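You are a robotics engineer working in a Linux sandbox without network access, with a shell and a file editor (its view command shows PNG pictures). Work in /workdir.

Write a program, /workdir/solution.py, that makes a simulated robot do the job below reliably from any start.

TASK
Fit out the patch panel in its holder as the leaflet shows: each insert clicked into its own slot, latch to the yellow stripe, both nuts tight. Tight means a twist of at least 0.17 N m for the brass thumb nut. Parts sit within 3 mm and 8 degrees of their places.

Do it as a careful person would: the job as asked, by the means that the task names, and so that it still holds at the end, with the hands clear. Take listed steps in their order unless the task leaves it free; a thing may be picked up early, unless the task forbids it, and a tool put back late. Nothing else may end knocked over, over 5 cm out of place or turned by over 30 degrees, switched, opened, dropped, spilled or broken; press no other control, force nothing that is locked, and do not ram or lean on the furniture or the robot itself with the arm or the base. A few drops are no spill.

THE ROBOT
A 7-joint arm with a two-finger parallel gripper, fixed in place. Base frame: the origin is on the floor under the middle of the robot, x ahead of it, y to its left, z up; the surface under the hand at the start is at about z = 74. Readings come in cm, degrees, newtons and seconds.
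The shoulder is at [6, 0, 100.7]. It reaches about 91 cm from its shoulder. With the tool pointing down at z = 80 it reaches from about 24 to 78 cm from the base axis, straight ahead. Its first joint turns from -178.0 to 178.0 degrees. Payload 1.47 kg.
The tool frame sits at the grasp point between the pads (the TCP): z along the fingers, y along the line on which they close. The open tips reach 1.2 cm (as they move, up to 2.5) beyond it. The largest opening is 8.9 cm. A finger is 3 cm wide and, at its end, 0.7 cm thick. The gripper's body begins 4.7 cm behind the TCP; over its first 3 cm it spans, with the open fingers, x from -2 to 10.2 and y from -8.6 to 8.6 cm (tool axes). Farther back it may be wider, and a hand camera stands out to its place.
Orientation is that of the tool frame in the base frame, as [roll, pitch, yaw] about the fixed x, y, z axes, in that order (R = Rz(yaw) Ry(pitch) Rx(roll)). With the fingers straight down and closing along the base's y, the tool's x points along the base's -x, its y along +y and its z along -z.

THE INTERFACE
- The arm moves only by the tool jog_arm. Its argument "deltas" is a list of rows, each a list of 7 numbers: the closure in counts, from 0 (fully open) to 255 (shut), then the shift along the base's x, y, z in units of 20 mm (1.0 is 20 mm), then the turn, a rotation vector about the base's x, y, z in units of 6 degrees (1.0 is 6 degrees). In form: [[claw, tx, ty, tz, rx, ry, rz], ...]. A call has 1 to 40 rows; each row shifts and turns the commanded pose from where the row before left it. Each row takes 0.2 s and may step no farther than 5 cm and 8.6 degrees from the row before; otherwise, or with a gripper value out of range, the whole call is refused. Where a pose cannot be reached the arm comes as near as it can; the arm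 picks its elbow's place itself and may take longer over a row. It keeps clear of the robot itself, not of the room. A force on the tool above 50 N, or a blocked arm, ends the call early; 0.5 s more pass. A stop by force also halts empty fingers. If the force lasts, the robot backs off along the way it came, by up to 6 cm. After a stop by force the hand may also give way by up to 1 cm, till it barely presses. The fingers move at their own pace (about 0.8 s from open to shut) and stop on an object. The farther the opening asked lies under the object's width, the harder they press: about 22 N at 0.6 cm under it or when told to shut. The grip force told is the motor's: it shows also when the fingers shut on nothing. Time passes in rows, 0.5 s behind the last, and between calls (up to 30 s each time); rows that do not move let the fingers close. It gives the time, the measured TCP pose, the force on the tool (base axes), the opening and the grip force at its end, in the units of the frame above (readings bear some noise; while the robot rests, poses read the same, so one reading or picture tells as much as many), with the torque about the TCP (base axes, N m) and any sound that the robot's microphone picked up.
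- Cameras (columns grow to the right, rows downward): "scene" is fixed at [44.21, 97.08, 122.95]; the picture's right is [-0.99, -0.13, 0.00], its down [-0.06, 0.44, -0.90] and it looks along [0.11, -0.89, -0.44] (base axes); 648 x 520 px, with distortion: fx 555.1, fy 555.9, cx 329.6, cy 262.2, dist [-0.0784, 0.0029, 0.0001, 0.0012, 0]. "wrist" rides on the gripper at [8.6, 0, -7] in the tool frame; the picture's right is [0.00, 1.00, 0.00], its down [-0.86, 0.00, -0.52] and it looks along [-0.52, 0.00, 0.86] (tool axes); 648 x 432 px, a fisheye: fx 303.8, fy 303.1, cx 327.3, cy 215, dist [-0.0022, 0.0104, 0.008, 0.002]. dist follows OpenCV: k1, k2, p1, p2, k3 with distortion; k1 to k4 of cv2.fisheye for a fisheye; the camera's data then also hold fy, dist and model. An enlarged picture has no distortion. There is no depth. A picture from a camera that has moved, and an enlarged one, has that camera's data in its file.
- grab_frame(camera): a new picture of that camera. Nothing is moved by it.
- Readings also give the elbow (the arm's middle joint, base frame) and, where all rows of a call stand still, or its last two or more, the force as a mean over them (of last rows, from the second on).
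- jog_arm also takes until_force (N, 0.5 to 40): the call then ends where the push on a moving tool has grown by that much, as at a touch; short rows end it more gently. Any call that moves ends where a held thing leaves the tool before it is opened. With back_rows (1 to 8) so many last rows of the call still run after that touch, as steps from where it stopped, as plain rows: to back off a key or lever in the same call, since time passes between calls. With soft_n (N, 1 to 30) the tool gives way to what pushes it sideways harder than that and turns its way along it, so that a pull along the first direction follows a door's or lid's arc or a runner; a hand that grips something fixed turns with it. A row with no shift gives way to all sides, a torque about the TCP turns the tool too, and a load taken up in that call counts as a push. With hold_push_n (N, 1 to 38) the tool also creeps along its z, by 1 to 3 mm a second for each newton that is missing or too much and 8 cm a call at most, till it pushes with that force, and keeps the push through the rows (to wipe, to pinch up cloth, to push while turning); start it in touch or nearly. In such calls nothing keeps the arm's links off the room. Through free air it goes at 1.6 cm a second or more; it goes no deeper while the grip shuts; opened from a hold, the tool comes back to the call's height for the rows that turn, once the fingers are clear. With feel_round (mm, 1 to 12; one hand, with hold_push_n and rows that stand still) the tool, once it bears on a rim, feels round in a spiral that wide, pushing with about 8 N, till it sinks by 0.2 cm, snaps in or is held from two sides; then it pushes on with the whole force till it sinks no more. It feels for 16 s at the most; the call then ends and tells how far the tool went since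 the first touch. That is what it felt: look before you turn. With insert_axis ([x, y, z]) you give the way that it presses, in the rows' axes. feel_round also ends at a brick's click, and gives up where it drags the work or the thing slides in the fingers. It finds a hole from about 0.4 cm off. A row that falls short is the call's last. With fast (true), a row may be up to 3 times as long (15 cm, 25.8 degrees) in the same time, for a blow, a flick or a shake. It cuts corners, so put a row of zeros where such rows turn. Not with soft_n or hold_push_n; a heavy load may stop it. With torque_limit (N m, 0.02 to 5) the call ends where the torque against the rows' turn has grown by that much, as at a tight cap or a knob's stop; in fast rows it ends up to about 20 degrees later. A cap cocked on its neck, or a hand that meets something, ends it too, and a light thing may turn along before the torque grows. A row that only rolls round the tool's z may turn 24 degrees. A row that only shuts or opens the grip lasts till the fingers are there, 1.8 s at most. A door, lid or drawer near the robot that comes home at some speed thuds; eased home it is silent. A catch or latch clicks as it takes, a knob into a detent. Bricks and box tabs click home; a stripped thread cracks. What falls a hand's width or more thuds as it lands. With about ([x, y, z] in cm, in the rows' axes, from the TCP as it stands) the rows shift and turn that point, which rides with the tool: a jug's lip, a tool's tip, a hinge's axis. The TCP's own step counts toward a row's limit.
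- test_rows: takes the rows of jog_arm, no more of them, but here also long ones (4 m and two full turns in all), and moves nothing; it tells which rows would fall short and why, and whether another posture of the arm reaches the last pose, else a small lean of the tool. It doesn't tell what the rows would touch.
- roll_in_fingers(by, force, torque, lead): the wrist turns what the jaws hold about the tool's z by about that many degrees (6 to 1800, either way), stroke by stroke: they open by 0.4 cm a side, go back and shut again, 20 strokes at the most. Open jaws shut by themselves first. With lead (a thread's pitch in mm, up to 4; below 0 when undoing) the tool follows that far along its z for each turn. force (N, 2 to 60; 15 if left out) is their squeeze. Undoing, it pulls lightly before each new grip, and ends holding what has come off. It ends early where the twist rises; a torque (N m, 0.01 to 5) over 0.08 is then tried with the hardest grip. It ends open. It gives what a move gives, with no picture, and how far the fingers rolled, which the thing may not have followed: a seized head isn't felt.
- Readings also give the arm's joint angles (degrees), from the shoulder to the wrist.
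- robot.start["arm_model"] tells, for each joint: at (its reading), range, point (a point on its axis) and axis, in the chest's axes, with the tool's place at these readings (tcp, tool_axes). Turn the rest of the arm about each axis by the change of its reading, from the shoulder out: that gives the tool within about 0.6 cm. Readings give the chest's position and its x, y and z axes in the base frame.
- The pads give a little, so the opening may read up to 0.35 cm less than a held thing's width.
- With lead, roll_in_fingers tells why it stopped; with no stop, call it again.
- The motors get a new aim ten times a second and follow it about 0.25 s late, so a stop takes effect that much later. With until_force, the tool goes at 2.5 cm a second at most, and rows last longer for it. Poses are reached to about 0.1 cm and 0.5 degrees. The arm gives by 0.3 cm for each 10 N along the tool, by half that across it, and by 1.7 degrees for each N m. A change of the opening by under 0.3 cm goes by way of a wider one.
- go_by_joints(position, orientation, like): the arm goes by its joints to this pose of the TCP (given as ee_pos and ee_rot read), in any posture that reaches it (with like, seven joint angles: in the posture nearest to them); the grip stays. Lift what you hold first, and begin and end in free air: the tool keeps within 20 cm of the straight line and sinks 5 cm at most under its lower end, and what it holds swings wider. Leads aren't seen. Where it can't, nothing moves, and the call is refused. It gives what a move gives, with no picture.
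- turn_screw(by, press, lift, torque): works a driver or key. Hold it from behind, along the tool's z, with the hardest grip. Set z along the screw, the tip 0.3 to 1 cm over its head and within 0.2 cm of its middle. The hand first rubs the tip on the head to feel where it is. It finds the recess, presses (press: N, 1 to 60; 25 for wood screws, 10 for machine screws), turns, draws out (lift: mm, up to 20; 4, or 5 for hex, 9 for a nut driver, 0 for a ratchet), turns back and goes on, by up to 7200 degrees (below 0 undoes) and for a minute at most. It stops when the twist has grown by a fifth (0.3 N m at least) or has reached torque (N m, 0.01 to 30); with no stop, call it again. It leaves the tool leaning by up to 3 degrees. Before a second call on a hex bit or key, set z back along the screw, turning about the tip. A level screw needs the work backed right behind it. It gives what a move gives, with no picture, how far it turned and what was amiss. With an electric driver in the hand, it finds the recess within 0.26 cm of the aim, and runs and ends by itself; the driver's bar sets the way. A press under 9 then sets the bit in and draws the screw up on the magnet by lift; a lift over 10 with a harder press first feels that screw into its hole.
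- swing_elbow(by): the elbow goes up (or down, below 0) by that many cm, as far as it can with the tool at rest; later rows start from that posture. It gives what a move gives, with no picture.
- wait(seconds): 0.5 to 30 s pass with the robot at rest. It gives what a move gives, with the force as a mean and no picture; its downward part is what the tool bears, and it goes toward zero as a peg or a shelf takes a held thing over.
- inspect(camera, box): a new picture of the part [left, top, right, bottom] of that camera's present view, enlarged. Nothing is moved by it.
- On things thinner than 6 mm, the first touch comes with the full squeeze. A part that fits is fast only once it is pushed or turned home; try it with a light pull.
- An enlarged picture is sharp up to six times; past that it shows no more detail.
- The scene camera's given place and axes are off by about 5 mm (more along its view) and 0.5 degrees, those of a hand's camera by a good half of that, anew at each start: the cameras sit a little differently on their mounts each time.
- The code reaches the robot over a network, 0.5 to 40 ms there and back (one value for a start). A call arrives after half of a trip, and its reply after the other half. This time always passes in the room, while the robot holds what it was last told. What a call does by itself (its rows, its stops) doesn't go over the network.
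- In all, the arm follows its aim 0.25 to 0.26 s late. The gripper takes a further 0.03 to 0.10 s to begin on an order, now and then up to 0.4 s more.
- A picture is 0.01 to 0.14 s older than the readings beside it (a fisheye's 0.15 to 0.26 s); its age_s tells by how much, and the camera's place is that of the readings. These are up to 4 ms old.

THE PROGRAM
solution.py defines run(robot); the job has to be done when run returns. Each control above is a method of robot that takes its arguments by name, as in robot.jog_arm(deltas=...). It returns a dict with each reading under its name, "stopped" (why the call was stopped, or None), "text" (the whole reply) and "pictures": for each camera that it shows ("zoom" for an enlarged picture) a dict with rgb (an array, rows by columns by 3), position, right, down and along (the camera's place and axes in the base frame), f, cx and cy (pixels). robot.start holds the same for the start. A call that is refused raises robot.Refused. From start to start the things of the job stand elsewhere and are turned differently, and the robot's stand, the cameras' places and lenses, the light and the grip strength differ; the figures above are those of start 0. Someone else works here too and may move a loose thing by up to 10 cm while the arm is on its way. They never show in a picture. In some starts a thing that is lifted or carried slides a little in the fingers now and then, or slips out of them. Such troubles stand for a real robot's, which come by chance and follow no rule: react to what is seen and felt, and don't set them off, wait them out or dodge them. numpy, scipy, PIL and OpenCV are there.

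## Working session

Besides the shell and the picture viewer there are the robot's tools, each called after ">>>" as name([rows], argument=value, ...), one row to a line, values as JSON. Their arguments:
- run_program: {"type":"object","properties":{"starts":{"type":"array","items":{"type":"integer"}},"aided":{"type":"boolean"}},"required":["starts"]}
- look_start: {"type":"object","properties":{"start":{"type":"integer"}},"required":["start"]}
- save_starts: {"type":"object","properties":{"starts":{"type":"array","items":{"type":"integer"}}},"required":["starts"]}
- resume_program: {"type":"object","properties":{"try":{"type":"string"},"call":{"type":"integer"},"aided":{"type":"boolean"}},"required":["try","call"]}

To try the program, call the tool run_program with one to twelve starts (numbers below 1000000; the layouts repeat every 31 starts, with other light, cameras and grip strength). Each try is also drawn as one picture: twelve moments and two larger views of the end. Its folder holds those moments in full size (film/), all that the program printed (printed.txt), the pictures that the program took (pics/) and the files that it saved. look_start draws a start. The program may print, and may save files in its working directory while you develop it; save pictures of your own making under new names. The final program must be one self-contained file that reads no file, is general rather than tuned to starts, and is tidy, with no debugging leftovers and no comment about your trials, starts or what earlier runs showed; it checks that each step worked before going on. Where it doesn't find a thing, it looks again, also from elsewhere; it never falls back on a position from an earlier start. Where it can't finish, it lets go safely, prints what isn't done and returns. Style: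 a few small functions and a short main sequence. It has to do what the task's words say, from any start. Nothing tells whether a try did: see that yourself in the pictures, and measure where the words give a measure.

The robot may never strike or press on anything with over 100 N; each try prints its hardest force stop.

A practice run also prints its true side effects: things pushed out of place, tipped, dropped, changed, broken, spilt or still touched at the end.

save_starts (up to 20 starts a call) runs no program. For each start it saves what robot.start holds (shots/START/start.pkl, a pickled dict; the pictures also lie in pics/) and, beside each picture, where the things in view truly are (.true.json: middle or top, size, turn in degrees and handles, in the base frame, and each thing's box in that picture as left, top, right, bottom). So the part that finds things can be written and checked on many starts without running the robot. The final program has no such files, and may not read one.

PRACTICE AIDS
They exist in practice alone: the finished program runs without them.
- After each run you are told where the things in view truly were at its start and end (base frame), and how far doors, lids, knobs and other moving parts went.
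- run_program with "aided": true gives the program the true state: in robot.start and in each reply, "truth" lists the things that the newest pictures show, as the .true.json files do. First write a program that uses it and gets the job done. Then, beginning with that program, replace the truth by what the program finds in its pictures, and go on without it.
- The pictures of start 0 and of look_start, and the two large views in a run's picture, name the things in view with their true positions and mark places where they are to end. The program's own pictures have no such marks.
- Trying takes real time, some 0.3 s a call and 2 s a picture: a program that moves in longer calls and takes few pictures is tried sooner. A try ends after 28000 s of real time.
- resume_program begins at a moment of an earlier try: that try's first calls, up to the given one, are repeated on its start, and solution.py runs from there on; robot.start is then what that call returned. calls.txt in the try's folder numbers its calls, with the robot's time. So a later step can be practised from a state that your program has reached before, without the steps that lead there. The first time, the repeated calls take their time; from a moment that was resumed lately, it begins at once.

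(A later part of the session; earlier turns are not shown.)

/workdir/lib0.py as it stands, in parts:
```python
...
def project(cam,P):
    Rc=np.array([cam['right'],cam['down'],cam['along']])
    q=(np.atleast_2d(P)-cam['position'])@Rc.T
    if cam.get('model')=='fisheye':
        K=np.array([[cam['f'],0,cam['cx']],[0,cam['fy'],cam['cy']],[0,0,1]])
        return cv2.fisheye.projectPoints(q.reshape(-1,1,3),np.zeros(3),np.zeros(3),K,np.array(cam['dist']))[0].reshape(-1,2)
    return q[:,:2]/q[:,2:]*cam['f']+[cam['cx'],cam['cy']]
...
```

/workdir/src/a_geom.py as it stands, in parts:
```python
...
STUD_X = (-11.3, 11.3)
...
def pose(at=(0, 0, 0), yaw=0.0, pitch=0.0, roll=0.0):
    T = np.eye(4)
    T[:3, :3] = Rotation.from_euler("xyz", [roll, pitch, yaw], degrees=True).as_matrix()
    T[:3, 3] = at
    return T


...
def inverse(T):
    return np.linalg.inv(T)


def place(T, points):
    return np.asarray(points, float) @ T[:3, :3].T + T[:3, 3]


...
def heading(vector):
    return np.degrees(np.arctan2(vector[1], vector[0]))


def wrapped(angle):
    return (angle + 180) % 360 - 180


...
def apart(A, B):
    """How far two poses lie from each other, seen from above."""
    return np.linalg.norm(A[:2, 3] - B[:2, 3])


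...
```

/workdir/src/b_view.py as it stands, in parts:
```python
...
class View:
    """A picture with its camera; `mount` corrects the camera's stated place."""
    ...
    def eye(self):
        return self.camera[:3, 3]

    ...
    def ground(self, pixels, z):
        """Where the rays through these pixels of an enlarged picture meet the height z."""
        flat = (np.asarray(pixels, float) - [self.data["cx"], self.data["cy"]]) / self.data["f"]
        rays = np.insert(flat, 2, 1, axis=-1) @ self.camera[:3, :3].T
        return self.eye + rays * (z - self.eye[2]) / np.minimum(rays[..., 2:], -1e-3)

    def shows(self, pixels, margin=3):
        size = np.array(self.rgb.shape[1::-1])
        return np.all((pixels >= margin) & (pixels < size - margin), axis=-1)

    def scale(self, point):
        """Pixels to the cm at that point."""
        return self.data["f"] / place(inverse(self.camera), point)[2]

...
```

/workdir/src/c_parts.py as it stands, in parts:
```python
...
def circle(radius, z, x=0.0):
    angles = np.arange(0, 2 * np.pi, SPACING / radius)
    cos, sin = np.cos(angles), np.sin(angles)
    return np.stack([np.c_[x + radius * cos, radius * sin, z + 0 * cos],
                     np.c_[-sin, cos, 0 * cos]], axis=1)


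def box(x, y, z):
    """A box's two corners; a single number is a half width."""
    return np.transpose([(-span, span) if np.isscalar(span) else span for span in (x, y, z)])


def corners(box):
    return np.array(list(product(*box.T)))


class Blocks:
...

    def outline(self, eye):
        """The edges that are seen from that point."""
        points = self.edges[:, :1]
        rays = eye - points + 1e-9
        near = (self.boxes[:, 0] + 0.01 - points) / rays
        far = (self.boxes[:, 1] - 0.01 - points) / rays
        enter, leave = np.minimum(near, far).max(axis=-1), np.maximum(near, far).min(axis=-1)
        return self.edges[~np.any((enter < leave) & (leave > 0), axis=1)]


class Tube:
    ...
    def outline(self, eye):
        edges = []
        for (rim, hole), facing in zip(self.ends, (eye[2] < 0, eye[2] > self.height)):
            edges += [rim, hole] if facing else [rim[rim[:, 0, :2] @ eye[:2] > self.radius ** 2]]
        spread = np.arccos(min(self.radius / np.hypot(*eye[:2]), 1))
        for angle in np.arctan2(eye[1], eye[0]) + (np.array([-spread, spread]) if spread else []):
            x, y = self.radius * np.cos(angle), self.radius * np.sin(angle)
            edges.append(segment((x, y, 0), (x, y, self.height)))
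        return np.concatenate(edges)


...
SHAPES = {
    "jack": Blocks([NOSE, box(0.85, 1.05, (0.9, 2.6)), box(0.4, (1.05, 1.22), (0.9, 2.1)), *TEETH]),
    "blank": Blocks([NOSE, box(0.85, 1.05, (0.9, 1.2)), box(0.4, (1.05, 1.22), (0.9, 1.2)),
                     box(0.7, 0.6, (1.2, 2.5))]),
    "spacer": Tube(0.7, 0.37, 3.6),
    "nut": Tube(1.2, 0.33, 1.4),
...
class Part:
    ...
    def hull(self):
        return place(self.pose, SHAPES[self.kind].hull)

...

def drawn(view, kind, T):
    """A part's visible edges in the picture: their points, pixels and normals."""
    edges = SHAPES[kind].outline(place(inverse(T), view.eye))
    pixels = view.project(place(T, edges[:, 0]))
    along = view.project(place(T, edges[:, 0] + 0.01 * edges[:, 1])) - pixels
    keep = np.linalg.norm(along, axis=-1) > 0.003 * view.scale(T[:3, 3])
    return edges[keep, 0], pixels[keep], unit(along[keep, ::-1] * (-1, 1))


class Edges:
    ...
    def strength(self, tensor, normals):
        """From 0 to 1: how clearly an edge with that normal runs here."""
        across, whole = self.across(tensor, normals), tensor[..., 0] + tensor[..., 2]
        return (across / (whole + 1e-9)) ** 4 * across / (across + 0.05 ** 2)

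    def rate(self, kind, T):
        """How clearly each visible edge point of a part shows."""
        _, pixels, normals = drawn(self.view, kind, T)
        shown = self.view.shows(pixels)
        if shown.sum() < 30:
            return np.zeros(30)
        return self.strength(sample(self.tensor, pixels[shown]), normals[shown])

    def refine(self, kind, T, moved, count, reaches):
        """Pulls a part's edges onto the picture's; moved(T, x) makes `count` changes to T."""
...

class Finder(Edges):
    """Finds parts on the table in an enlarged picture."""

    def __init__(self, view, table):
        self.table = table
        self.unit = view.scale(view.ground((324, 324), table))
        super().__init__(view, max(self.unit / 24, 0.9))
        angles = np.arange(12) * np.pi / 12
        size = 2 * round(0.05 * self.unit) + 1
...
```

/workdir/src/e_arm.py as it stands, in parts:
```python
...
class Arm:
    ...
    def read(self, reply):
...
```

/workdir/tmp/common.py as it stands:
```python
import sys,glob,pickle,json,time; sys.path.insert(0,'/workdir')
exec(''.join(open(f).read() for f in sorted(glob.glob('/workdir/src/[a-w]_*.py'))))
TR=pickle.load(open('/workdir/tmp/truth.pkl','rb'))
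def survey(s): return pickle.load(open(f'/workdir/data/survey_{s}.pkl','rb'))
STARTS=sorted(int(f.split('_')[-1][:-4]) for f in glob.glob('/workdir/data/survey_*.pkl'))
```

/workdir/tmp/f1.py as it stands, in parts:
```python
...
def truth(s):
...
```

View /workdir/tmp/s1.png

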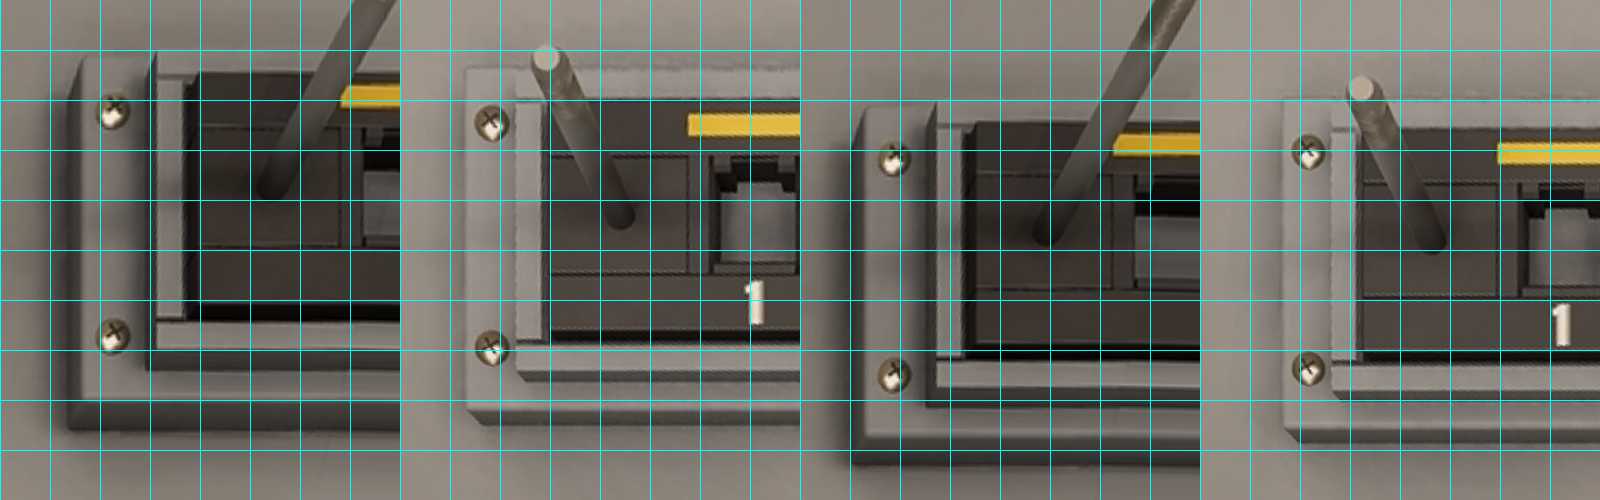

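```bash
cd /workdir && python - <<'E'
s=open('src/c_parts.py').read()
a=s.index('class Finder(Edges):')
s=s[:a]+'''def silhouette(view, points, margin=0):
    """The pixels that a convex thing with these corners covers."""
    mask = np.zeros(view.rgb.shape[:2], np.uint8)
    pixels = np.int32(np.clip(view.project(points), -1e4, 1e4))
    cv2.fillConvexPoly(mask, cv2.convexHull(pixels), 1)
    return cv2.dilate(mask, np.ones((2 * int(margin) + 1,) * 2)) > 0


def colour_of(view, part):
    inside = silhouette(view, part.hull)
    around = silhouette(view, part.hull, 2 * view.scale(part.middle)) & ~inside
    rgb = np.median(view.rgb[inside], axis=0) / np.median(view.rgb[around], axis=0)
    hue, saturation, _ = cv2.cvtColor(np.float32([[rgb]]), cv2.COLOR_RGB2HSV)[0, 0]
    part.hsv = (hue, saturation, _)
    return "white" if saturation < 0.3 else min(HUES, key=lambda c: abs(wrapped(HUES[c] - hue)))


class Finder(Edges):
    """Finds the parts that are on the table in an enlarged picture."""

    def __init__(self, view, table):
        self.table = table
        self.scale = view.scale(view.ground(np.divide(view.rgb.shape[1::-1], 2), table))
        super().__init__(view, max(self.scale / 24, 0.9))
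        angles = np.arange(12) * np.pi / 12
        slack = np.ones((2 * round(0.05 * self.scale) + 1,) * 2)
        self.maps = np.stack([
            cv2.blur(cv2.dilate(self.strength(self.tensor, normal), slack), (3, 3)) - 0.4
            for normal in np.float32(np.c_[np.cos(angles), np.sin(angles)])])

    def search(self, kind, pixel, stance, yaws):
        """The pose of that kind of part that fits best around the pixel."""
        view, best = self.view, (-np.inf, None)
        shifts = np.round(np.arange(-12, 13) * 0.1 * self.scale).astype(int)
        height = 0.6 * Part(kind, stance).hull[:, 2].max()
        origin = view.ground(pixel, self.table + height) - (0, 0, height)
        for yaw in yaws:
            points, pixels, normals = drawn(view, kind, pose(origin, yaw) @ stance, 2)
            pixels, normals = pixels[points[:, 0] < 3.5], normals[points[:, 0] < 3.5]
            bins = np.round(np.arctan2(*normals.T[::-1]) * 12 / np.pi).astype(int) % 12
            columns, rows = np.round(pixels.T).astype(int)[..., None] + shifts
            rows, columns = rows.clip(0, len(view.rgb) - 1), columns.clip(0, len(view.rgb[0]) - 1)
            total = self.maps[bins[:, None, None], rows[:, :, None], columns[:, None]].sum(axis=0)
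            if total.max() > best[0]:
                row, column = np.unravel_index(total.argmax(), total.shape)
                found = view.ground(view.project(origin) + shifts[[column, row]], self.table)
                best = (total.max(), pose(found, yaw) @ stance)
        return best

    def fit(self, kind, T):
        """The part of that kind that fits best near T, and the weight of its evidence."""
        if kind == "bar":
            T = max((T @ pose(yaw=turn) for turn in np.arange(-8, 8, 0.4)),
                    key=lambda T: self.rate(kind, T).sum())
        T = self.refine(kind, T, on_table, 3, (0.25, 0.15, 0.1, 0.07))
        rates = self.rate(kind, T)
        return np.sum(rates - 0.3), Part(kind, T, match=rates.mean())

    def explain(self, pixel):
        """The part that explains the edges around the pixel best, if any does."""
        fits = []
        for kind in SHAPES:
            total, T = self.search(kind, pixel, np.eye(4), SEARCH_YAWS[kind])
            if total > 8:
                fits.append(self.fit(kind, T))
        fits = [fit for fit in fits if fit[1].match > LEAST_MATCH[fit[1].kind]]
        return max(fits, key=lambda fit: fit[0])[1] if fits else None

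    def parts(self, hidden):
        """Tries each small spot with edges all round, the clearest first."""
        whole = self.tensor[..., :1] + self.tensor[..., 2:]
        edges = self.tensor / (whole + 0.06 ** 2) * (whole > 0.03 ** 2)
        hidden, found = hidden.copy(), []
        tried = np.zeros(hidden.shape, np.uint8)
        for _ in range(25):
            small = cv2.resize(edges * ~hidden[..., None], None, fx=0.25, fy=0.25,
                               interpolation=cv2.INTER_AREA)
            xx, xy, yy = cv2.split(cv2.GaussianBlur(small, (0, 0), 0.17 * self.scale))
            spots = ((xx + yy) / 2 - np.hypot((xx - yy) / 2, xy)) * (tried[::4, ::4] == 0)
            if spots.max() < 0.05:
                break
            pixel = 4 * np.array(np.unravel_index(spots.argmax(), spots.shape)[::-1]) + 2
            part = self.explain(pixel)
            cv2.circle(tried, pixel.tolist(), int(1.6 * self.scale), 1, -1)
            if part and all(np.linalg.norm(part.middle - p.middle) > 1.3 for p in found):
                hidden |= silhouette(self.view, part.hull, 0.2 * self.scale)
                part.colour = colour_of(self.view, part) if part.kind == "jack" else ""
                found.append(part)
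        return found


SEARCH_YAWS = {"jack": range(0, 180, 6), "blank": range(0, 180, 6), "spacer": [0], "nut": [0],
               "bar": range(0, 360, 6)}
LEAST_MATCH = {"jack": 0.35, "blank": 0.47, "spacer": 0.47, "nut": 0.55, "bar": 0.5}
HUES = {"red": 0, "orange": 24, "yellow": 47, "green": 120, "blue": 220}


'''
s=s.replace('''def drawn(view, kind, T):
    """A part's visible edges in the picture: their points, pixels and normals."""
    edges = SHAPES[kind].outline(place(inverse(T), view.eye))''','''def drawn(view, kind, T, every=1):
    """A part's visible edges in the picture: their points, pixels and normals."""
    edges = SHAPES[kind].outline(place(inverse(T), view.eye), every)''')
s=s.replace('''    def outline(self, eye):
        """The edges that are seen from that point."""
        points = self.edges[:, :1]''','''    def outline(self, eye, every):
        """The edges that are seen from that point."""
        points = self.edges[::every, :1]''').replace("return self.edges[~np.any(","return self.edges[::every][~np.any(")
s=s.replace('''    def outline(self, eye):
        edges = []''','''    def outline(self, eye, every):
        edges = []''').replace("return np.concatenate(edges)\n","return np.concatenate(edges)[::every]\n")
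open('src/c_parts.py','w').write(s)
E
cat > tmp/f2.py <<'E'
exec(open('tmp/f1.py').read().split("if __name__")[0])
def hidden(v,P):
    m=silhouette(v,place(P,corners(box(14.5,3.4,(-2.2,-1.2)))),2)|silhouette(v,place(P,corners(box(13.3,2.8,(-2.2,0)))),2)
    for x in STUD_X: m|=silhouette(v,place(P,corners(box((x-.3,x+.3),.3,(0,5.8)))),2)
    return m
def one(s):
    d=survey(s); P=d['panel']; table=P[2,3]-2.2; T=truth(s); got=set(); out=[]; t0=time.time(); st=[]
    for i,p in enumerate(d['tiles']):
        v=View(p,d['mount']); F=Finder(v,table)
        for f in F.parts(hidden(v,P)):
            q=min(T,key=lambda q:apart(q.pose,f.pose)); e=apart(q.pose,f.pose)
            inside=v.shows(v.project(f.hull)).mean()
            ye=(heading(f.pose[:3,0])-heading(q.pose[:3,0])+90)%180-90 if q.kind in('jack','blank','bar') else 0
            if e<.4 and q.name==f.name and abs(ye)<4: got.add(id(q)); st.append((f.name,f.match,getattr(f,'hsv',None)))
            else: out.append('  %d false %s %.2f at uv %s inside %.1f (near %s %.1f %.0f)'%(i,f.name,f.match,place(inverse(P),f.middle)[:2].round(),inside,q.name,e,ye))
    miss=[(q.name,place(inverse(P),q.middle)[:2].round()) for q in T if id(q) not in got and not(q.kind=='bar' and any(id(r) in got for r in T if r.kind=='bar'))]
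    print(s,round(time.time()-t0),'missing',miss,'\n'+'\n'.join(out),flush=True)
    return st
from multiprocessing import Pool
cv2.setNumThreads(1)
S=sum(Pool(2).map(one,[int(a) for a in sys.argv[1:]] or STARTS,1),[])
for n in sorted({s[0] for s in S}):
    m=[s[1] for s in S if s[0]==n]; h=[s[2] for s in S if s[0]==n and s[2]]
    if h: h=np.array(h); h[:,0]=wrapped(h[:,0]-90)+90
    print(n,len(m),np.percentile(m,[0,10,50,100]).round(2),(h.min(0).round(2),h.max(0).round(2)) if len(h) else '')
E
OMP_NUM_THREADS=1 python tmp/f2.py
```

```text
1 48 missing [] 
  0 false blank 0.51 at uv [-5. 23.] inside 1.0 (near blank 15.7 -76)
  0 false blank 0.48 at uv [-12.  17.] inside 1.0 (near blue jack 8.9 -11)
  0 false blue jack 0.41 at uv [-11.   8.] inside 1.0 (near blue jack 0.2 -16)
  0 false white jack 0.40 at uv [-8. 30.] inside 0.0 (near blue jack 22.1 -82)
  0 false bar 0.70 at uv [-24.  30.] inside 0.5 (near red jack 14.3 73)
  0 false bar 0.69 at uv [-33.  17.] inside 1.0 (near red jack 24.6 70)
  1 false bar 0.66 at uv [-33. -19.] inside 1.0 (near spacer 16.3 0)
  1 false blank 0.50 at uv [-47.  -8.] inside 0.2 (near spacer 21.8 0)
  2 false spacer 0.57 at uv [25. -8.] inside 0.5 (near spacer 7.2 0)
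  3 false blank 0.50 at uv [ 3. 19.] inside 1.0 (near white jack 10.6 3)
  3 false white jack 0.49 at uv [-10.  22.] inside 1.0 (near blue jack 14.1 -69)
  3 false bar 0.69 at uv [18. 22.] inside 0.5 (near white jack 13.9 -68)
  3 false blank 0.49 at uv [-13.  16.] inside 1.0 (near blue jack 8.4 3)
  3 false blank 0.49 at uv [-4. 21.] inside 1.0 (near blank 13.3 -63)
  3 false bar 0.62 at uv [-22.  15.] inside 0.5 (near blue jack 7.4 -71)
  3 false white jack 0.36 at uv [ 4. 19.] inside 1.0 (near white jack 11.2 -86)
  3 false bar 0.57 at uv [ 5. 15.] inside 1.0 (near nut 6.4 0)
  4 false white jack 0.48 at uv [18. 20.] inside 1.0 (near nut 10.4 0)
  4 false spacer 0.56 at uv [48.  9.] inside 0.5 (near nut 31.1 0)
  4 false nut 0.60 at uv [45. 16.] inside 0.2 (near nut 28.1 0)
  4 false bar 0.53 at uv [19. 29.] inside 0.5 (near nut 7.9 0)
  5 false yellow jack 0.38 at uv [  5. -23.] inside 0.5 (near yellow jack 0.6 8)
2 50 missing [] 
  0 false white jack 0.36 at uv [-17.  26.] inside 0.0 (near blank 15.7 -47)
  0 false blank 0.47 at uv [-10.  20.] inside 1.0 (near spacer 14.5 0)
  0 false white jack 0.41 at uv [-21.  21.] inside 1.0 (near blank 9.1 46)
  0 false blank 0.49 at uv [-10. -10.] inside 0.5 (near bar 0.2 78)
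  0 false bar 0.54 at uv [-37. -14.] inside 0.5 (near nut 10.7 0)
  0 false bar 0.65 at uv [-33.   6.] inside 1.0 (near blank 9.0 -42)
  1 false bar 0.57 at uv [-48.   7.] inside 0.2 (near nut 20.2 0)
  1 false bar 0.67 at uv [-33. -19.] inside 1.0 (near yellow jack 18.1 81)
  2 false orange jack 0.45 at uv [17. -5.] inside 0.1 (near orange jack 2.9 -4)
  2 false white jack 0.44 at uv [-14.   3.] inside 0.1 (near spacer 9.6 0)
  3 false blank 0.50 at uv [ 4. 18.] inside 1.0 (near blank 9.6 -3)
  3 false white jack 0.39 at uv [-6. 24.] inside 0.5 (near spacer 17.9 0)
  3 false bar 0.54 at uv [-21.  25.] inside 0.5 (near spacer 15.0 0)
  3 false bar 0.64 at uv [20. 17.] inside 0.5 (near blank 10.3 -75)
  3 false white jack 0.35 at uv [ 5. 17.] inside 1.0 (near blank 8.3 9)
  3 false bar 0.63 at uv [-20.  20.] inside 0.5 (near spacer 12.7 0)
  3 false bar 0.59 at uv [ 7. 15.] inside 1.0 (near white jack 10.0 24)
  4 false bar 0.69 at uv [ 6. 19.] inside 0.5 (near blank 12.6 -75)
  4 false blank 0.52 at uv [22. 27.] inside 1.0 (near blank 22.7 -75)
  4 false bar 0.51 at uv [61. 13.] inside 0.2 (near spacer 24.9 0)
  4 false bar 0.51 at uv [ 39. -10.] inside 0.5 (near spacer 10.3 0)
  4 false bar 0.71 at uv [21. 24.] inside 0.5 (near white jack 10.0 -66)
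  4 false blank 0.59 at uv [18. 26.] inside 0.3 (near blank 19.4 85)
  5 false bar 0.70 at uv [27. 19.] inside 0.2 (near nut 5.9 0)
6 44 missing [] 
  0 false white jack 0.38 at uv [-5. 18.] inside 0.3 (near blank 17.4 -80)
  0 false bar 0.55 at uv [-10.  25.] inside 0.5 (near blank 10.6 48)
  0 false bar 0.66 at uv [-39.  14.] inside 0.5 (near yellow jack 11.6 10)
  0 false blank 0.49 at uv [ 3. 13.] inside 0.2 (near orange jack 19.3 9)
  0 false bar 0.65 at uv [-34.  16.] inside 1.0 (near blank 22.4 49)
  0 false bar 0.52 at uv [-38. -13.] inside 0.5 (near spacer 10.3 0)
  0 false bar 0.61 at uv [-33.  37.] inside 0.2 (near blank 23.4 33)
  1 false blue jack 0.38 at uv [ -3. -16.] inside 0.6 (near blue jack 0.2 19)
  1 false bar 0.58 at uv [-33. -19.] inside 1.0 (near red jack 21.4 65)
  1 false bar 0.54 at uv [-38. -11.] inside 1.0 (near yellow jack 11.0 9)
  1 false bar 0.72 at uv [-33.  -6.] inside 0.5 (near yellow jack 6.6 9)
  2 false bar 0.79 at uv [-8. -9.] inside 0.5 (near spacer 3.6 0)
  3 false blank 0.51 at uv [ 7. 19.] inside 1.0 (near nut 22.1 0)
  3 false white jack 0.38 at uv [17. 17.] inside 0.2 (near nut 16.6 0)
  3 false bar 0.61 at uv [-13.  -3.] inside 0.5 (near orange jack 2.7 29)
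  3 false bar 0.62 at uv [ 1. 14.] inside 1.0 (near blank 11.0 -42)
  3 false white jack 0.41 at uv [ 1. 33.] inside 0.0 (near blank 31.5 -64)
  4 false spacer 0.51 at uv [15. 16.] inside 0.7 (near nut 16.4 0)
  4 false blank 0.48 at uv [19. 17.] inside 1.0 (near nut 16.9 0)
  4 false bar 0.60 at uv [24. 33.] inside 0.5 (near nut 31.4 0)
  4 false white jack 0.36 at uv [29. 30.] inside 1.0 (near nut 30.7 0)
  4 false white jack 0.36 at uv [45. 16.] inside 0.0 (near green jack 27.3 -43)
  4 false bar 0.64 at uv [ 4. 14.] inside 0.5 (near nut 13.5 0)
  4 false bar 0.60 at uv [19. 13.] inside 0.5 (near nut 16.6 0)
  4 false blank 0.53 at uv [35. 28.] inside 1.0 (near nut 31.5 0)
4 57 missing [] 
  0 false bar 0.61 at uv [-15.  31.] inside 0.5 (near spacer 13.2 0)
  0 false bar 0.61 at uv [-39.  18.] inside 1.0 (near spacer 32.9 0)
  0 false white jack 0.43 at uv [-9. 24.] inside 1.0 (near spacer 18.3 0)
  0 false bar 0.59 at uv [-33.  14.] inside 1.0 (near spacer 26.0 0)
  0 false bar 0.52 at uv [-39.   8.] inside 0.6 (near red jack 19.8 75)
  1 false bar 0.63 at uv [-33. -19.] inside 1.0 (near nut 20.3 0)
  2 false red jack 0.46 at uv [-19.  -3.] inside 0.4 (near red jack 0.3 14)
  2 false yellow jack 0.38 at uv [ 16. -27.] inside 0.0 (near nut 0.2 0)
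  3 false spacer 0.53 at uv [-0. 25.] inside 0.5 (near yellow jack 17.3 84)
  3 false blank 0.53 at uv [ 9. 18.] inside 1.0 (near yellow jack 13.2 8)
  3 false bar 0.54 at uv [25. 18.] inside 0.5 (near yellow jack 17.4 -62)
  3 false bar 0.52 at uv [-16.  25.] inside 0.5 (near yellow jack 14.1 -79)
  3 false white jack 0.41 at uv [21. 11.] inside 0.3 (near green jack 9.4 77)
  3 false white jack 0.40 at uv [11. 18.] inside 1.0 (near yellow jack 14.3 -75)
  3 false blank 0.49 at uv [ 7. 19.] inside 1.0 (near yellow jack 13.0 -78)
  3 false bar 0.66 at uv [-15.  20.] inside 0.5 (near yellow jack 11.6 -62)
  3 false white jack 0.45 at uv [ 5. 26.] inside 0.0 (near yellow jack 18.2 -81)
  3 false bar 0.51 at uv [ 8. 15.] inside 1.0 (near green jack 11.5 -69)
  4 false bar 0.77 at uv [12. 19.] inside 0.5 (near green jack 13.7 -72)
  4 false spacer 0.51 at uv [49.  9.] inside 0.5 (near white jack 16.1 -65)
  4 false white jack 0.42 at uv [19. 30.] inside 0.1 (near green jack 27.6 -69)
  4 false blank 0.55 at uv [23. 26.] inside 0.5 (near green jack 23.0 2)
  4 false white jack 0.36 at uv [43. 15.] inside 0.0 (near white jack 14.2 84)
  4 false bar 0.69 at uv [27. 24.] inside 0.5 (near green jack 9.5 16)
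  4 false white jack 0.45 at uv [20. 30.] inside 0.1 (near green jack 26.7 -80)
  4 false bar 0.53 at uv [21. 42.] inside 0.4 (near yellow jack 28.4 21)
  5 false white jack 0.36 at uv [ 53. -15.] inside 0.1 (near white jack 27.5 -2)
8 52 missing [] 
  0 false white jack 0.45 at uv [-17.  22.] inside 0.1 (near orange jack 14.7 -22)
  0 false blue jack 0.40 at uv [-6. 10.] inside 1.0 (near blue jack 0.1 -16)
  0 false white jack 0.40 at uv [-10.  21.] inside 0.1 (near blue jack 11.0 7)
  0 false white jack 0.51 at uv [-21.  17.] inside 1.0 (near orange jack 10.9 -17)
  0 false white jack 0.40 at uv [-16.  21.] inside 0.2 (near orange jack 13.0 60)
  0 false white jack 0.36 at uv [-10.  18.] inside 0.9 (near blue jack 8.6 2)
  0 false red jack 0.53 at uv [-39.  24.] inside 0.1 (near orange jack 28.3 78)
  0 false bar 0.53 at uv [-37. -13.] inside 0.5 (near spacer 18.1 0)
  0 false white jack 0.45 at uv [-33.  19.] inside 1.0 (near orange jack 20.5 -15)
  1 false bar 0.74 at uv [-33. -19.] inside 1.0 (near nut 24.7 0)
  3 false bar 0.55 at uv [10. 32.] inside 0.5 (near green jack 12.2 -18)
  3 false white jack 0.48 at uv [-7. 23.] inside 1.0 (near blue jack 12.5 -55)
  3 false bar 0.57 at uv [-22.  21.] inside 0.5 (near blue jack 9.3 -71)
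  3 false blank 0.49 at uv [-2. 21.] inside 1.0 (near blue jack 11.8 -69)
  3 false white jack 0.58 at uv [ 9. 21.] inside 0.0 (near green jack 11.6 -3)
  3 false bar 0.50 at uv [-6. 22.] inside 0.5 (near green jack 9.9 79)
  3 false blank 0.59 at uv [-16.   8.] inside 0.2 (near orange jack 0.1 3)
  3 false bar 0.64 at uv [-20.  17.] inside 0.5 (near blue jack 7.2 -56)
  3 false white jack 0.44 at uv [ 6. 19.] inside 0.7 (near green jack 9.6 75)
  3 false white jack 0.40 at uv [-7. 26.] inside 0.7 (near blue jack 16.3 -54)
  4 false white jack 0.41 at uv [20. 19.] inside 1.0 (near green jack 14.8 -6)
  4 false blank 0.48 at uv [42. 10.] inside 0.8 (near nut 15.4 0)
  4 false white jack 0.40 at uv [12. -8.] inside 0.1 (near bar 0.1 73)
  4 false white jack 0.37 at uv [26. 30.] inside 0.1 (near green jack 27.2 59)
  4 false white jack 0.59 at uv [52.  1.] inside 0.0 (near nut 22.4 0)
  4 false bar 0.50 at uv [ 39. -10.] inside 0.5 (near nut 8.9 0)
  4 false bar 0.64 at uv [ 7. 22.] inside 0.5 (near green jack 15.1 -89)
  4 false bar 0.64 at uv [22. 29.] inside 0.5 (near green jack 15.1 -1)
  4 false white jack 0.41 at uv [ 22. -17.] inside 0.0 (near spacer 0.2 0)
  5 false white jack 0.39 at uv [31.  5.] inside 0.1 (near nut 4.2 0)
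12 52 missing [] 
  0 false spacer 0.64 at uv [-6. 17.] inside 0.3 (near orange jack 11.4 52)
  0 false red jack 0.51 at uv [-45.  15.] inside 0.2 (near red jack 24.8 0)
  0 false bar 0.69 at uv [-9. 28.] inside 0.5 (near yellow jack 8.8 -52)
  0 false bar 0.60 at uv [-33.   6.] inside 1.0 (near red jack 16.5 55)
  0 false bar 0.51 at uv [-39.   8.] inside 0.5 (near red jack 22.7 54)
  0 false bar 0.52 at uv [-7. 29.] inside 0.5 (near yellow jack 10.5 -58)
  1 false blue jack 0.48 at uv [-49.  -8.] inside 0.1 (near red jack 29.4 -11)
  1 false bar 0.70 at uv [-33. -19.] inside 1.0 (near blank 19.7 39)
  2 false white jack 0.44 at uv [ -4. -11.] inside 1.0 (near white jack 0.1 4)
  2 false white jack 0.43 at uv [-18.  -1.] inside 0.1 (near red jack 6.7 -24)
  3 false blue jack 0.47 at uv [ 8. 21.] inside 0.1 (near blank 14.6 35)
  3 false blank 0.48 at uv [16. 17.] inside 1.0 (near blank 9.2 22)
  3 false white jack 0.48 at uv [10. 20.] inside 0.2 (near blank 12.8 -59)
  3 false yellow jack 0.48 at uv [20. 19.] inside 0.1 (near blank 13.0 -60)
  3 false blank 0.52 at uv [14. 17.] inside 1.0 (near blank 9.5 -60)
  3 false white jack 0.45 at uv [-15.  26.] inside 0.1 (near yellow jack 16.4 47)
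  3 false bar 0.56 at uv [10. 32.] inside 0.5 (near blank 15.7 35)
  3 false white jack 0.42 at uv [23. 18.] inside 0.1 (near blank 14.3 -57)
  3 false bar 0.50 at uv [-9. 16.] inside 0.5 (near orange jack 10.0 -18)
  3 false bar 0.64 at uv [ 5. 15.] inside 1.0 (near blank 6.9 -39)
  4 false white jack 0.48 at uv [16. 16.] inside 1.0 (near blank 9.2 -35)
  4 false bar 0.63 at uv [19. 18.] inside 0.5 (near green jack 15.0 46)
  4 false white jack 0.52 at uv [22.  4.] inside 1.0 (near green jack 0.1 2)
  4 false spacer 0.51 at uv [48.  9.] inside 0.5 (near green jack 26.8 -25)
  4 false white jack 0.44 at uv [52.  8.] inside 0.1 (near green jack 29.9 10)
  4 false bar 0.53 at uv [18. 14.] inside 0.5 (near green jack 11.6 47)
  4 false white jack 0.40 at uv [18. 29.] inside 0.2 (near blank 22.4 -55)
  4 false bar 0.63 at uv [ 4. 21.] inside 0.5 (near blank 8.7 -60)
  5 false white jack 0.36 at uv [19.  5.] inside 0.2 (near green jack 3.2 -58)
  5 false white jack 0.37 at uv [ 51. -16.] inside 0.2 (near bar 26.1 -32)
13 51 missing [('green jack', array([25., -3.]))] 
  0 false bar 0.60 at uv [-13.  25.] inside 0.5 (near spacer 6.7 0)
  0 false bar 0.59 at uv [-37. -13.] inside 0.5 (near yellow jack 13.9 -55)
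  0 false white jack 0.47 at uv [-8. 26.] inside 0.1 (near white jack 17.7 -44)
  0 false bar 0.66 at uv [-33.   6.] inside 1.0 (near orange jack 5.5 85)
  1 false blue jack 0.47 at uv [-49. -11.] inside 0.1 (near nut 25.2 0)
  1 false bar 0.67 at uv [-33. -19.] inside 1.0 (near nut 20.7 0)
  2 false white jack 0.40 at uv [22. -7.] inside 0.5 (near nut 2.3 0)
  3 false white jack 0.44 at uv [ 4. 21.] inside 0.2 (near white jack 13.5 -50)
  3 false white jack 0.42 at uv [14. 18.] inside 0.4 (near blank 9.8 1)
  3 false blank 0.52 at uv [ 7. 19.] inside 1.0 (near blank 12.4 5)
  3 false white jack 0.57 at uv [-16.  23.] inside 0.1 (near orange jack 13.3 -80)
  3 false white jack 0.46 at uv [ 3. 20.] inside 0.8 (near white jack 11.6 -36)
  3 false bar 0.56 at uv [-11.  14.] inside 0.5 (near white jack 5.6 -31)
  4 false bar 0.56 at uv [27. 19.] inside 0.5 (near blank 11.0 24)
  4 false blank 0.57 at uv [13. 17.] inside 0.6 (near blank 8.9 -87)
  4 false white jack 0.43 at uv [25. -3.] inside 1.0 (near green jack 0.0 0)
  4 false bar 0.64 at uv [14. 27.] inside 0.5 (near blank 7.8 -70)
  4 false bar 0.63 at uv [17. 15.] inside 0.5 (near spacer 14.3 0)
  4 false white jack 0.40 at uv [48. 10.] inside 0.0 (near green jack 26.9 49)
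  5 false white jack 0.57 at uv [25. -3.] inside 1.0 (near green jack 0.0 0)
17 60 missing [('blue jack', array([30., 18.]))] 
  0 false blank 0.50 at uv [-12.  17.] inside 1.0 (near blank 13.7 -75)
  0 false red jack 0.53 at uv [-42.   6.] inside 0.2 (near blank 22.9 76)
  0 false blank 0.48 at uv [-9. 30.] inside 0.9 (near blank 26.3 21)
  0 false bar 0.59 at uv [-24.  28.] inside 0.5 (near blank 11.7 -51)
  0 false bar 0.51 at uv [-33.   7.] inside 1.0 (near blank 18.4 -55)
  1 false blue jack 0.39 at uv [-50. -12.] inside 0.2 (near orange jack 22.0 -79)
  1 false white jack 0.37 at uv [-47.  -9.] inside 0.0 (near orange jack 19.4 -62)
  1 false bar 0.62 at uv [-33. -19.] inside 1.0 (near orange jack 19.1 -26)
  1 false green jack 0.39 at uv [-48. -14.] inside 0.8 (near orange jack 20.8 -60)
  2 false spacer 0.57 at uv [-22.  -5.] inside 0.5 (near bar 6.7 57)
  2 false white jack 0.40 at uv [17.  0.] inside 0.2 (near green jack 3.6 -55)
  3 false blank 0.51 at uv [ 3. 17.] inside 1.0 (near nut 16.4 0)
  3 false blank 0.48 at uv [-2. 19.] inside 1.0 (near nut 20.5 0)
  3 false bar 0.62 at uv [18. 19.] inside 0.5 (near nut 15.4 0)
  3 false bar 0.59 at uv [-24.  21.] inside 0.5 (near blank 13.2 17)
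  3 false spacer 0.50 at uv [-18.  24.] inside 0.5 (near blank 18.0 -25)
  3 false white jack 0.35 at uv [-9. 21.] inside 0.8 (near blank 18.5 -44)
  3 false white jack 0.40 at uv [ 3. 16.] inside 1.0 (near nut 15.0 0)
  3 false bar 0.67 at uv [-22.  16.] inside 0.5 (near blank 13.5 32)
  3 false white jack 0.38 at uv [ 4. 18.] inside 1.0 (near nut 15.9 0)
  3 false bar 0.60 at uv [ 6. 15.] inside 1.0 (near white jack 6.2 23)
  3 false white jack 0.39 at uv [20. 18.] inside 0.8 (near white jack 7.5 -4)
  3 false bar 0.52 at uv [ 4. 21.] inside 0.6 (near blank 22.1 19)
  3 false bar 0.58 at uv [ 7. 19.] inside 1.0 (near white jack 8.7 21)
  4 false bar 0.72 at uv [ 5. 19.] inside 0.5 (near white jack 10.0 21)
  4 false white jack 0.53 at uv [20. -2.] inside 1.0 (near green jack 0.1 0)
  4 false blue jack 0.37 at uv [30. 18.] inside 1.0 (near blue jack 0.2 17)
  4 false white jack 0.45 at uv [49. 10.] inside 0.8 (near blue jack 20.7 70)
  4 false bar 0.76 at uv [18. 26.] inside 0.5 (near white jack 6.3 -67)
  4 false white jack 0.47 at uv [45. 16.] inside 0.0 (near blue jack 15.0 -16)
  4 false blank 0.51 at uv [12. -9.] inside 0.2 (near spacer 0.4 0)
  4 false blank 0.51 at uv [17. 26.] inside 1.0 (near blue jack 15.6 -52)
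  5 false white jack 0.42 at uv [ 50. -13.] inside 0.1 (near green jack 31.8 -88)
  5 false spacer 0.55 at uv [14.  0.] inside 0.8 (near nut 5.4 0)
23 72 missing [] 
  0 false blank 0.51 at uv [-9. 29.] inside 0.9 (near red jack 20.5 -76)
  0 false bar 0.69 at uv [-25.  26.] inside 0.5 (near red jack 14.5 29)
  1 false white jack 0.40 at uv [-47.  -9.] inside 0.0 (near nut 23.6 0)
  1 false bar 0.64 at uv [-33. -19.] inside 1.0 (near nut 19.1 0)
  2 false white jack 0.46 at uv [19. -2.] inside 0.1 (near green jack 3.6 -1)
  3 false blank 0.49 at uv [ 2. 18.] inside 1.0 (near blue jack 10.6 -63)
  3 false spacer 0.54 at uv [-9. 21.] inside 1.0 (near red jack 12.8 52)
  3 false bar 0.59 at uv [17. 20.] inside 0.5 (near blank 12.4 -59)
  3 false nut 0.59 at uv [-13.  25.] inside 0.5 (near red jack 17.1 19)
  3 false bar 0.52 at uv [-25.  20.] inside 0.5 (near red jack 8.0 -82)
  3 false bar 0.58 at uv [ 5. 15.] inside 1.0 (near blank 8.6 -59)
  3 false bar 0.62 at uv [-23.  15.] inside 0.5 (near red jack 6.5 -63)
  4 false white jack 0.52 at uv [17. 22.] inside 1.0 (near blank 14.2 -60)
  4 false white jack 0.44 at uv [22. -3.] inside 1.0 (near green jack 0.0 0)
  4 false white jack 0.41 at uv [17. 25.] inside 1.0 (near blank 17.2 -58)
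  4 false bar 0.62 at uv [17. 27.] inside 0.5 (near blank 9.0 30)
  4 false white jack 0.47 at uv [50.  9.] inside 0.1 (near green jack 30.8 29)
  4 false blank 0.55 at uv [15. 19.] inside 1.0 (near blank 11.1 -57)
  5 false white jack 0.38 at uv [ 51. -16.] inside 0.2 (near spacer 30.6 0)
25 71 missing [] 
  0 false blank 0.57 at uv [-10.  32.] inside 0.6 (near green jack 26.6 -71)
  0 false blank 0.56 at uv [-43.  11.] inside 0.4 (near orange jack 16.2 -59)
  0 false white jack 0.40 at uv [-14.  14.] inside 1.0 (near spacer 12.5 0)
  0 false bar 0.55 at uv [-3. 31.] inside 0.5 (near green jack 15.7 5)
  0 false white jack 0.50 at uv [-12.  27.] inside 1.0 (near orange jack 22.1 81)
  0 false bar 0.56 at uv [-39.  18.] inside 1.0 (near orange jack 23.2 -3)
  0 false bar 0.70 at uv [-33.  16.] inside 1.0 (near orange jack 18.9 0)
  0 false bar 0.52 at uv [-39.  21.] inside 1.0 (near orange jack 25.4 1)
  1 false spacer 0.53 at uv [-47.  -7.] inside 0.5 (near red jack 22.9 86)
  1 false bar 0.70 at uv [-33. -19.] inside 1.0 (near yellow jack 16.7 -17)
  1 false white jack 0.43 at uv [-47.  -9.] inside 0.3 (near red jack 22.7 -75)
  2 false white jack 0.43 at uv [-15.   1.] inside 0.1 (near spacer 9.6 0)
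  3 false white jack 0.46 at uv [ 1. 19.] inside 1.0 (near green jack 11.2 -57)
  3 false white jack 0.36 at uv [11. 16.] inside 1.0 (near white jack 10.2 -8)
  3 false yellow jack 0.56 at uv [-1. 25.] inside 0.2 (near green jack 17.2 27)
  3 false bar 0.54 at uv [28. 19.] inside 0.5 (near white jack 10.8 -65)
  3 false bar 0.51 at uv [-14.  18.] inside 0.5 (near green jack 9.2 -77)
  3 false blank 0.56 at uv [ 5. 19.] inside 1.0 (near green jack 10.4 -78)
  3 false blank 0.48 at uv [10. 17.] inside 1.0 (near green jack 11.0 89)
  3 false bar 0.65 at uv [-13.  14.] inside 0.5 (near green jack 6.9 -60)
  3 false white jack 0.37 at uv [12. 17.] inside 1.0 (near white jack 10.5 -88)
  3 false spacer 0.54 at uv [ 2. 20.] inside 1.0 (near green jack 12.0 -82)
  4 false bar 0.74 at uv [15. 18.] inside 0.5 (near white jack 13.1 -66)
  4 false white jack 0.37 at uv [25. 31.] inside 0.1 (near white jack 24.1 -86)
  4 false white jack 0.36 at uv [48. 10.] inside 0.6 (near spacer 23.9 0)
  4 false white jack 0.67 at uv [12. 15.] inside 0.3 (near white jack 9.1 -64)
  4 false bar 0.61 at uv [15. 14.] inside 0.5 (near spacer 10.2 0)
  4 false white jack 0.41 at uv [45. 16.] inside 0.1 (near spacer 23.3 0)
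  5 false white jack 0.46 at uv [21.  6.] inside 0.1 (near white jack 3.9 17)
26 70 missing [('green jack', array([12., -9.]))] 
  0 false bar 0.52 at uv [-1. 15.] inside 0.5 (near red jack 9.4 61)
  0 false bar 0.65 at uv [-16.  26.] inside 0.5 (near red jack 7.3 -11)
  0 false bar 0.62 at uv [-37. -13.] inside 0.5 (near blank 7.6 -16)
  0 false blank 0.49 at uv [-2. 17.] inside 0.9 (near spacer 8.9 0)
  1 false bar 0.66 at uv [-33. -19.] inside 1.0 (near nut 16.9 0)
  1 false yellow jack 0.39 at uv [-19.  -3.] inside 0.3 (near yellow jack 0.2 -78)
  2 false green jack 0.37 at uv [13. -7.] inside 0.3 (near green jack 1.9 58)
  2 false white jack 0.37 at uv [ 24. -13.] inside 0.2 (near blank 3.9 87)
  3 false white jack 0.46 at uv [-1. 20.] inside 1.0 (near spacer 12.0 0)
  3 false white jack 0.41 at uv [11. 18.] inside 0.2 (near spacer 18.0 0)
  3 false bar 0.60 at uv [-16.  19.] inside 0.5 (near spacer 7.6 0)
  3 false nut 0.55 at uv [-3. 24.] inside 1.0 (near spacer 15.8 0)
  3 false blank 0.51 at uv [ 8. 18.] inside 1.0 (near spacer 15.3 0)
  3 false white jack 0.35 at uv [25. 11.] inside 0.2 (near nut 12.1 0)
  3 false green jack 0.56 at uv [12. -9.] inside 0.0 (near green jack 0.2 71)
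  3 false bar 0.85 at uv [ 4. 27.] inside 0.1 (near red jack 21.3 60)
  3 false bar 0.69 at uv [-15.  15.] inside 0.5 (near spacer 6.4 0)
  3 false bar 0.67 at uv [11. 21.] inside 0.5 (near spacer 15.7 0)
  4 false bar 0.69 at uv [12. 20.] inside 0.5 (near nut 20.9 0)
  4 false blank 0.49 at uv [42. 11.] inside 0.6 (near nut 22.3 0)
  4 false bar 0.55 at uv [14. 33.] inside 0.5 (near nut 30.3 0)
  4 false bar 0.51 at uv [30. 38.] inside 0.5 (near nut 28.7 0)
  4 false white jack 0.36 at uv [48.  0.] inside 0.9 (near blank 23.2 -40)
27 89 missing [] 
  0 false blank 0.48 at uv [-12.  18.] inside 1.0 (near blank 18.7 -50)
  0 false blank 0.48 at uv [ -9. -10.] inside 0.2 (near bar 0.5 1)
  0 false bar 0.69 at uv [-39.  19.] inside 0.9 (near blank 34.6 -31)
  0 false bar 0.54 at uv [-33.  16.] inside 1.0 (near blank 28.3 -32)
  1 false blue jack 0.40 at uv [-51. -12.] inside 0.1 (near red jack 25.2 71)
  1 false bar 0.62 at uv [-33. -19.] inside 1.0 (near red jack 13.5 -53)
  1 false white jack 0.50 at uv [-14.   1.] inside 0.8 (near blank 6.3 59)
  2 false white jack 0.50 at uv [-24.  -5.] inside 0.0 (near blank 8.0 76)
  3 false blank 0.50 at uv [-4. 23.] inside 0.2 (near white jack 21.1 -82)
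  3 false blank 0.52 at uv [ 3. 18.] inside 1.0 (near white jack 12.3 84)
  3 false blank 0.48 at uv [-1. 19.] inside 1.0 (near white jack 16.2 87)
  3 false bar 0.66 at uv [18. 19.] inside 0.5 (near white jack 12.3 13)
  3 false white jack 0.36 at uv [-20.  24.] inside 0.0 (near blank 22.2 -2)
  3 false white jack 0.41 at uv [23. 22.] inside 0.0 (near blue jack 8.7 55)
  3 false bar 0.59 at uv [-23.  22.] inside 0.5 (near blank 18.0 37)
  3 false blank 0.47 at uv [ 1. 18.] inside 1.0 (near white jack 14.3 7)
  3 false bar 0.51 at uv [ 6. 15.] inside 1.0 (near white jack 10.2 12)
  3 false bar 0.66 at uv [-22.  18.] inside 0.5 (near blank 17.9 54)
  3 false bar 0.57 at uv [ 7. 20.] inside 1.0 (near blue jack 12.1 77)
  3 false white jack 0.44 at uv [-9. 23.] inside 0.1 (near white jack 23.7 -73)
  4 false white jack 0.41 at uv [43. 17.] inside 0.1 (near blue jack 12.9 50)
  4 false white jack 0.48 at uv [18. 16.] inside 1.0 (near white jack 11.9 -81)
  4 false bar 0.55 at uv [19. 39.] inside 0.5 (near blue jack 19.0 -25)
  4 false white jack 0.58 at uv [ 14. -10.] inside 0.1 (near bar 0.6 2)
  4 false bar 0.72 at uv [19. 25.] inside 0.5 (near white jack 10.7 -78)
  4 false white jack 0.55 at uv [45. 15.] inside 0.1 (near blue jack 14.5 -55)
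  4 false white jack 0.47 at uv [19. 22.] inside 1.0 (near blue jack 12.7 81)
  4 false bar 0.72 at uv [ 5. 19.] inside 0.5 (near white jack 12.4 10)
  5 false white jack 0.36 at uv [51. -9.] inside 0.0 (near green jack 24.1 25)
29 77 missing [('green jack', array([ 22., -22.]))] 
  0 false white jack 0.44 at uv [-8. 23.] inside 0.3 (near spacer 19.7 0)
  0 false bar 0.64 at uv [-26.  30.] inside 0.5 (near blank 12.1 87)
  0 false blank 0.49 at uv [-8. 22.] inside 1.0 (near spacer 18.9 0)
  0 false blank 0.47 at uv [-15.  17.] inside 1.0 (near blank 17.6 57)
  1 false spacer 0.60 at uv [-48.  -6.] inside 0.5 (near spacer 22.9 0)
  1 false bar 0.69 at uv [-33. -19.] inside 1.0 (near spacer 16.4 0)
  1 false white jack 0.43 at uv [-47.  -9.] inside 0.2 (near spacer 21.8 0)
  3 false bar 0.56 at uv [-11.  21.] inside 0.5 (near spacer 10.2 0)
  3 false bar 0.64 at uv [15. 18.] inside 0.5 (near spacer 10.6 0)
  3 false white jack 0.41 at uv [-14.  27.] inside 0.1 (near blank 25.3 -87)
  3 false white jack 0.36 at uv [-12.  22.] inside 1.0 (near spacer 21.8 0)
  3 false white jack 0.42 at uv [ 1. 17.] inside 1.0 (near spacer 9.8 0)
  3 false blank 0.50 at uv [-15.  17.] inside 0.5 (near blank 16.7 76)
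  3 false blue jack 0.41 at uv [22.  6.] inside 0.2 (near blue jack 0.4 -69)
  3 false blank 0.47 at uv [-13.  16.] inside 1.0 (near blank 18.3 5)
  3 false bar 0.60 at uv [ 3. 15.] inside 1.0 (near blue jack 10.9 -14)
  3 false spacer 0.54 at uv [-11.  22.] inside 1.0 (near spacer 20.9 0)
  3 false blank 0.47 at uv [-4. 19.] inside 1.0 (near spacer 14.0 0)
  4 false white jack 0.60 at uv [15. 18.] inside 0.8 (near blue jack 14.3 -12)
  4 false bar 0.57 at uv [64.  6.] inside 0.2 (near blank 24.7 -54)
  4 false white jack 0.54 at uv [15. 14.] inside 1.0 (near blue jack 10.8 -12)
  4 false bar 0.57 at uv [ 9. 35.] inside 0.4 (near blank 22.3 -90)
  5 false white jack 0.58 at uv [ 22. -22.] inside 1.0 (near green jack 0.1 0)
  5 false blue jack 0.46 at uv [22.  6.] inside 0.0 (near blue jack 0.4 84)
  5 false white jack 0.46 at uv [ 52. -24.] inside 0.0 (near green jack 30.0 75)
bar 41 [0.51 0.72 0.89 0.97] 
blank 42 [0.48 0.51 0.62 0.83] 
blue jack 18 [0.39 0.41 0.48 0.67] (array([212.08,   0.31,   0.55], dtype=float32), array([226.65,   0.54,   1.03], dtype=float32))
green jack 13 [0.39 0.44 0.47 0.62] (array([98.9 ,  0.3 ,  0.44], dtype=float32), array([121.42,   0.43,   0.74], dtype=float32))
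nut 50 [0.66 0.71 0.76 0.88] 
orange jack 23 [0.41 0.44 0.47 0.61] (array([19.91,  0.47,  0.82], dtype=float32), array([33.34,  0.79,  1.23], dtype=float32))
red jack 21 [0.43 0.44 0.51 0.64] (array([1.79, 0.44, 0.66], dtype=float32), array([9.35, 0.69, 0.99], dtype=float32))
spacer 45 [0.6  0.63 0.73 0.86] 
white jack 19 [0.37 0.41 0.46 0.69] (array([26.35,  0.07,  0.82], dtype=float32), array([39.43,  0.12,  1.24], dtype=float32))
yellow jack 19 [0.39 0.4  0.45 0.51] (array([42.32,  0.42,  0.86], dtype=float32), array([48.37,  0.73,  1.13], dtype=float32))
```

```bash
cd /workdir && cat > tmp/t4.py <<'E'
exec(open('tmp/common.py').read())
L=[]
for s in (4,17,12,2,25,8):
    d=survey(s); V=[View(p,d['mount']) for p in d['tiles']]
    tint=lambda rgb:(lambda l:l-l.mean(-1,keepdims=True))(np.log(cv2.GaussianBlur(rgb,(0,0),2)+12))
    t0=np.median([tint(v.rgb)[::4,::4] for v in V],axis=(0,1,2))
    for i in (0,3,4):
        v=V[i]; dist=np.linalg.norm(tint(v.rgb)-t0,axis=-1)
        im=cv2.applyColorMap(np.uint8(np.clip(dist/.1*255,0,255)),cv2.COLORMAP_JET)
        L.append(cv2.resize(im,(270,270),interpolation=cv2.INTER_AREA))
cv2.imwrite('tmp/s1.png',np.vstack([np.hstack(L[i:i+6]) for i in (0,6,12)]))
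E
python tmp/t4.py
```

```text
(no output)
```

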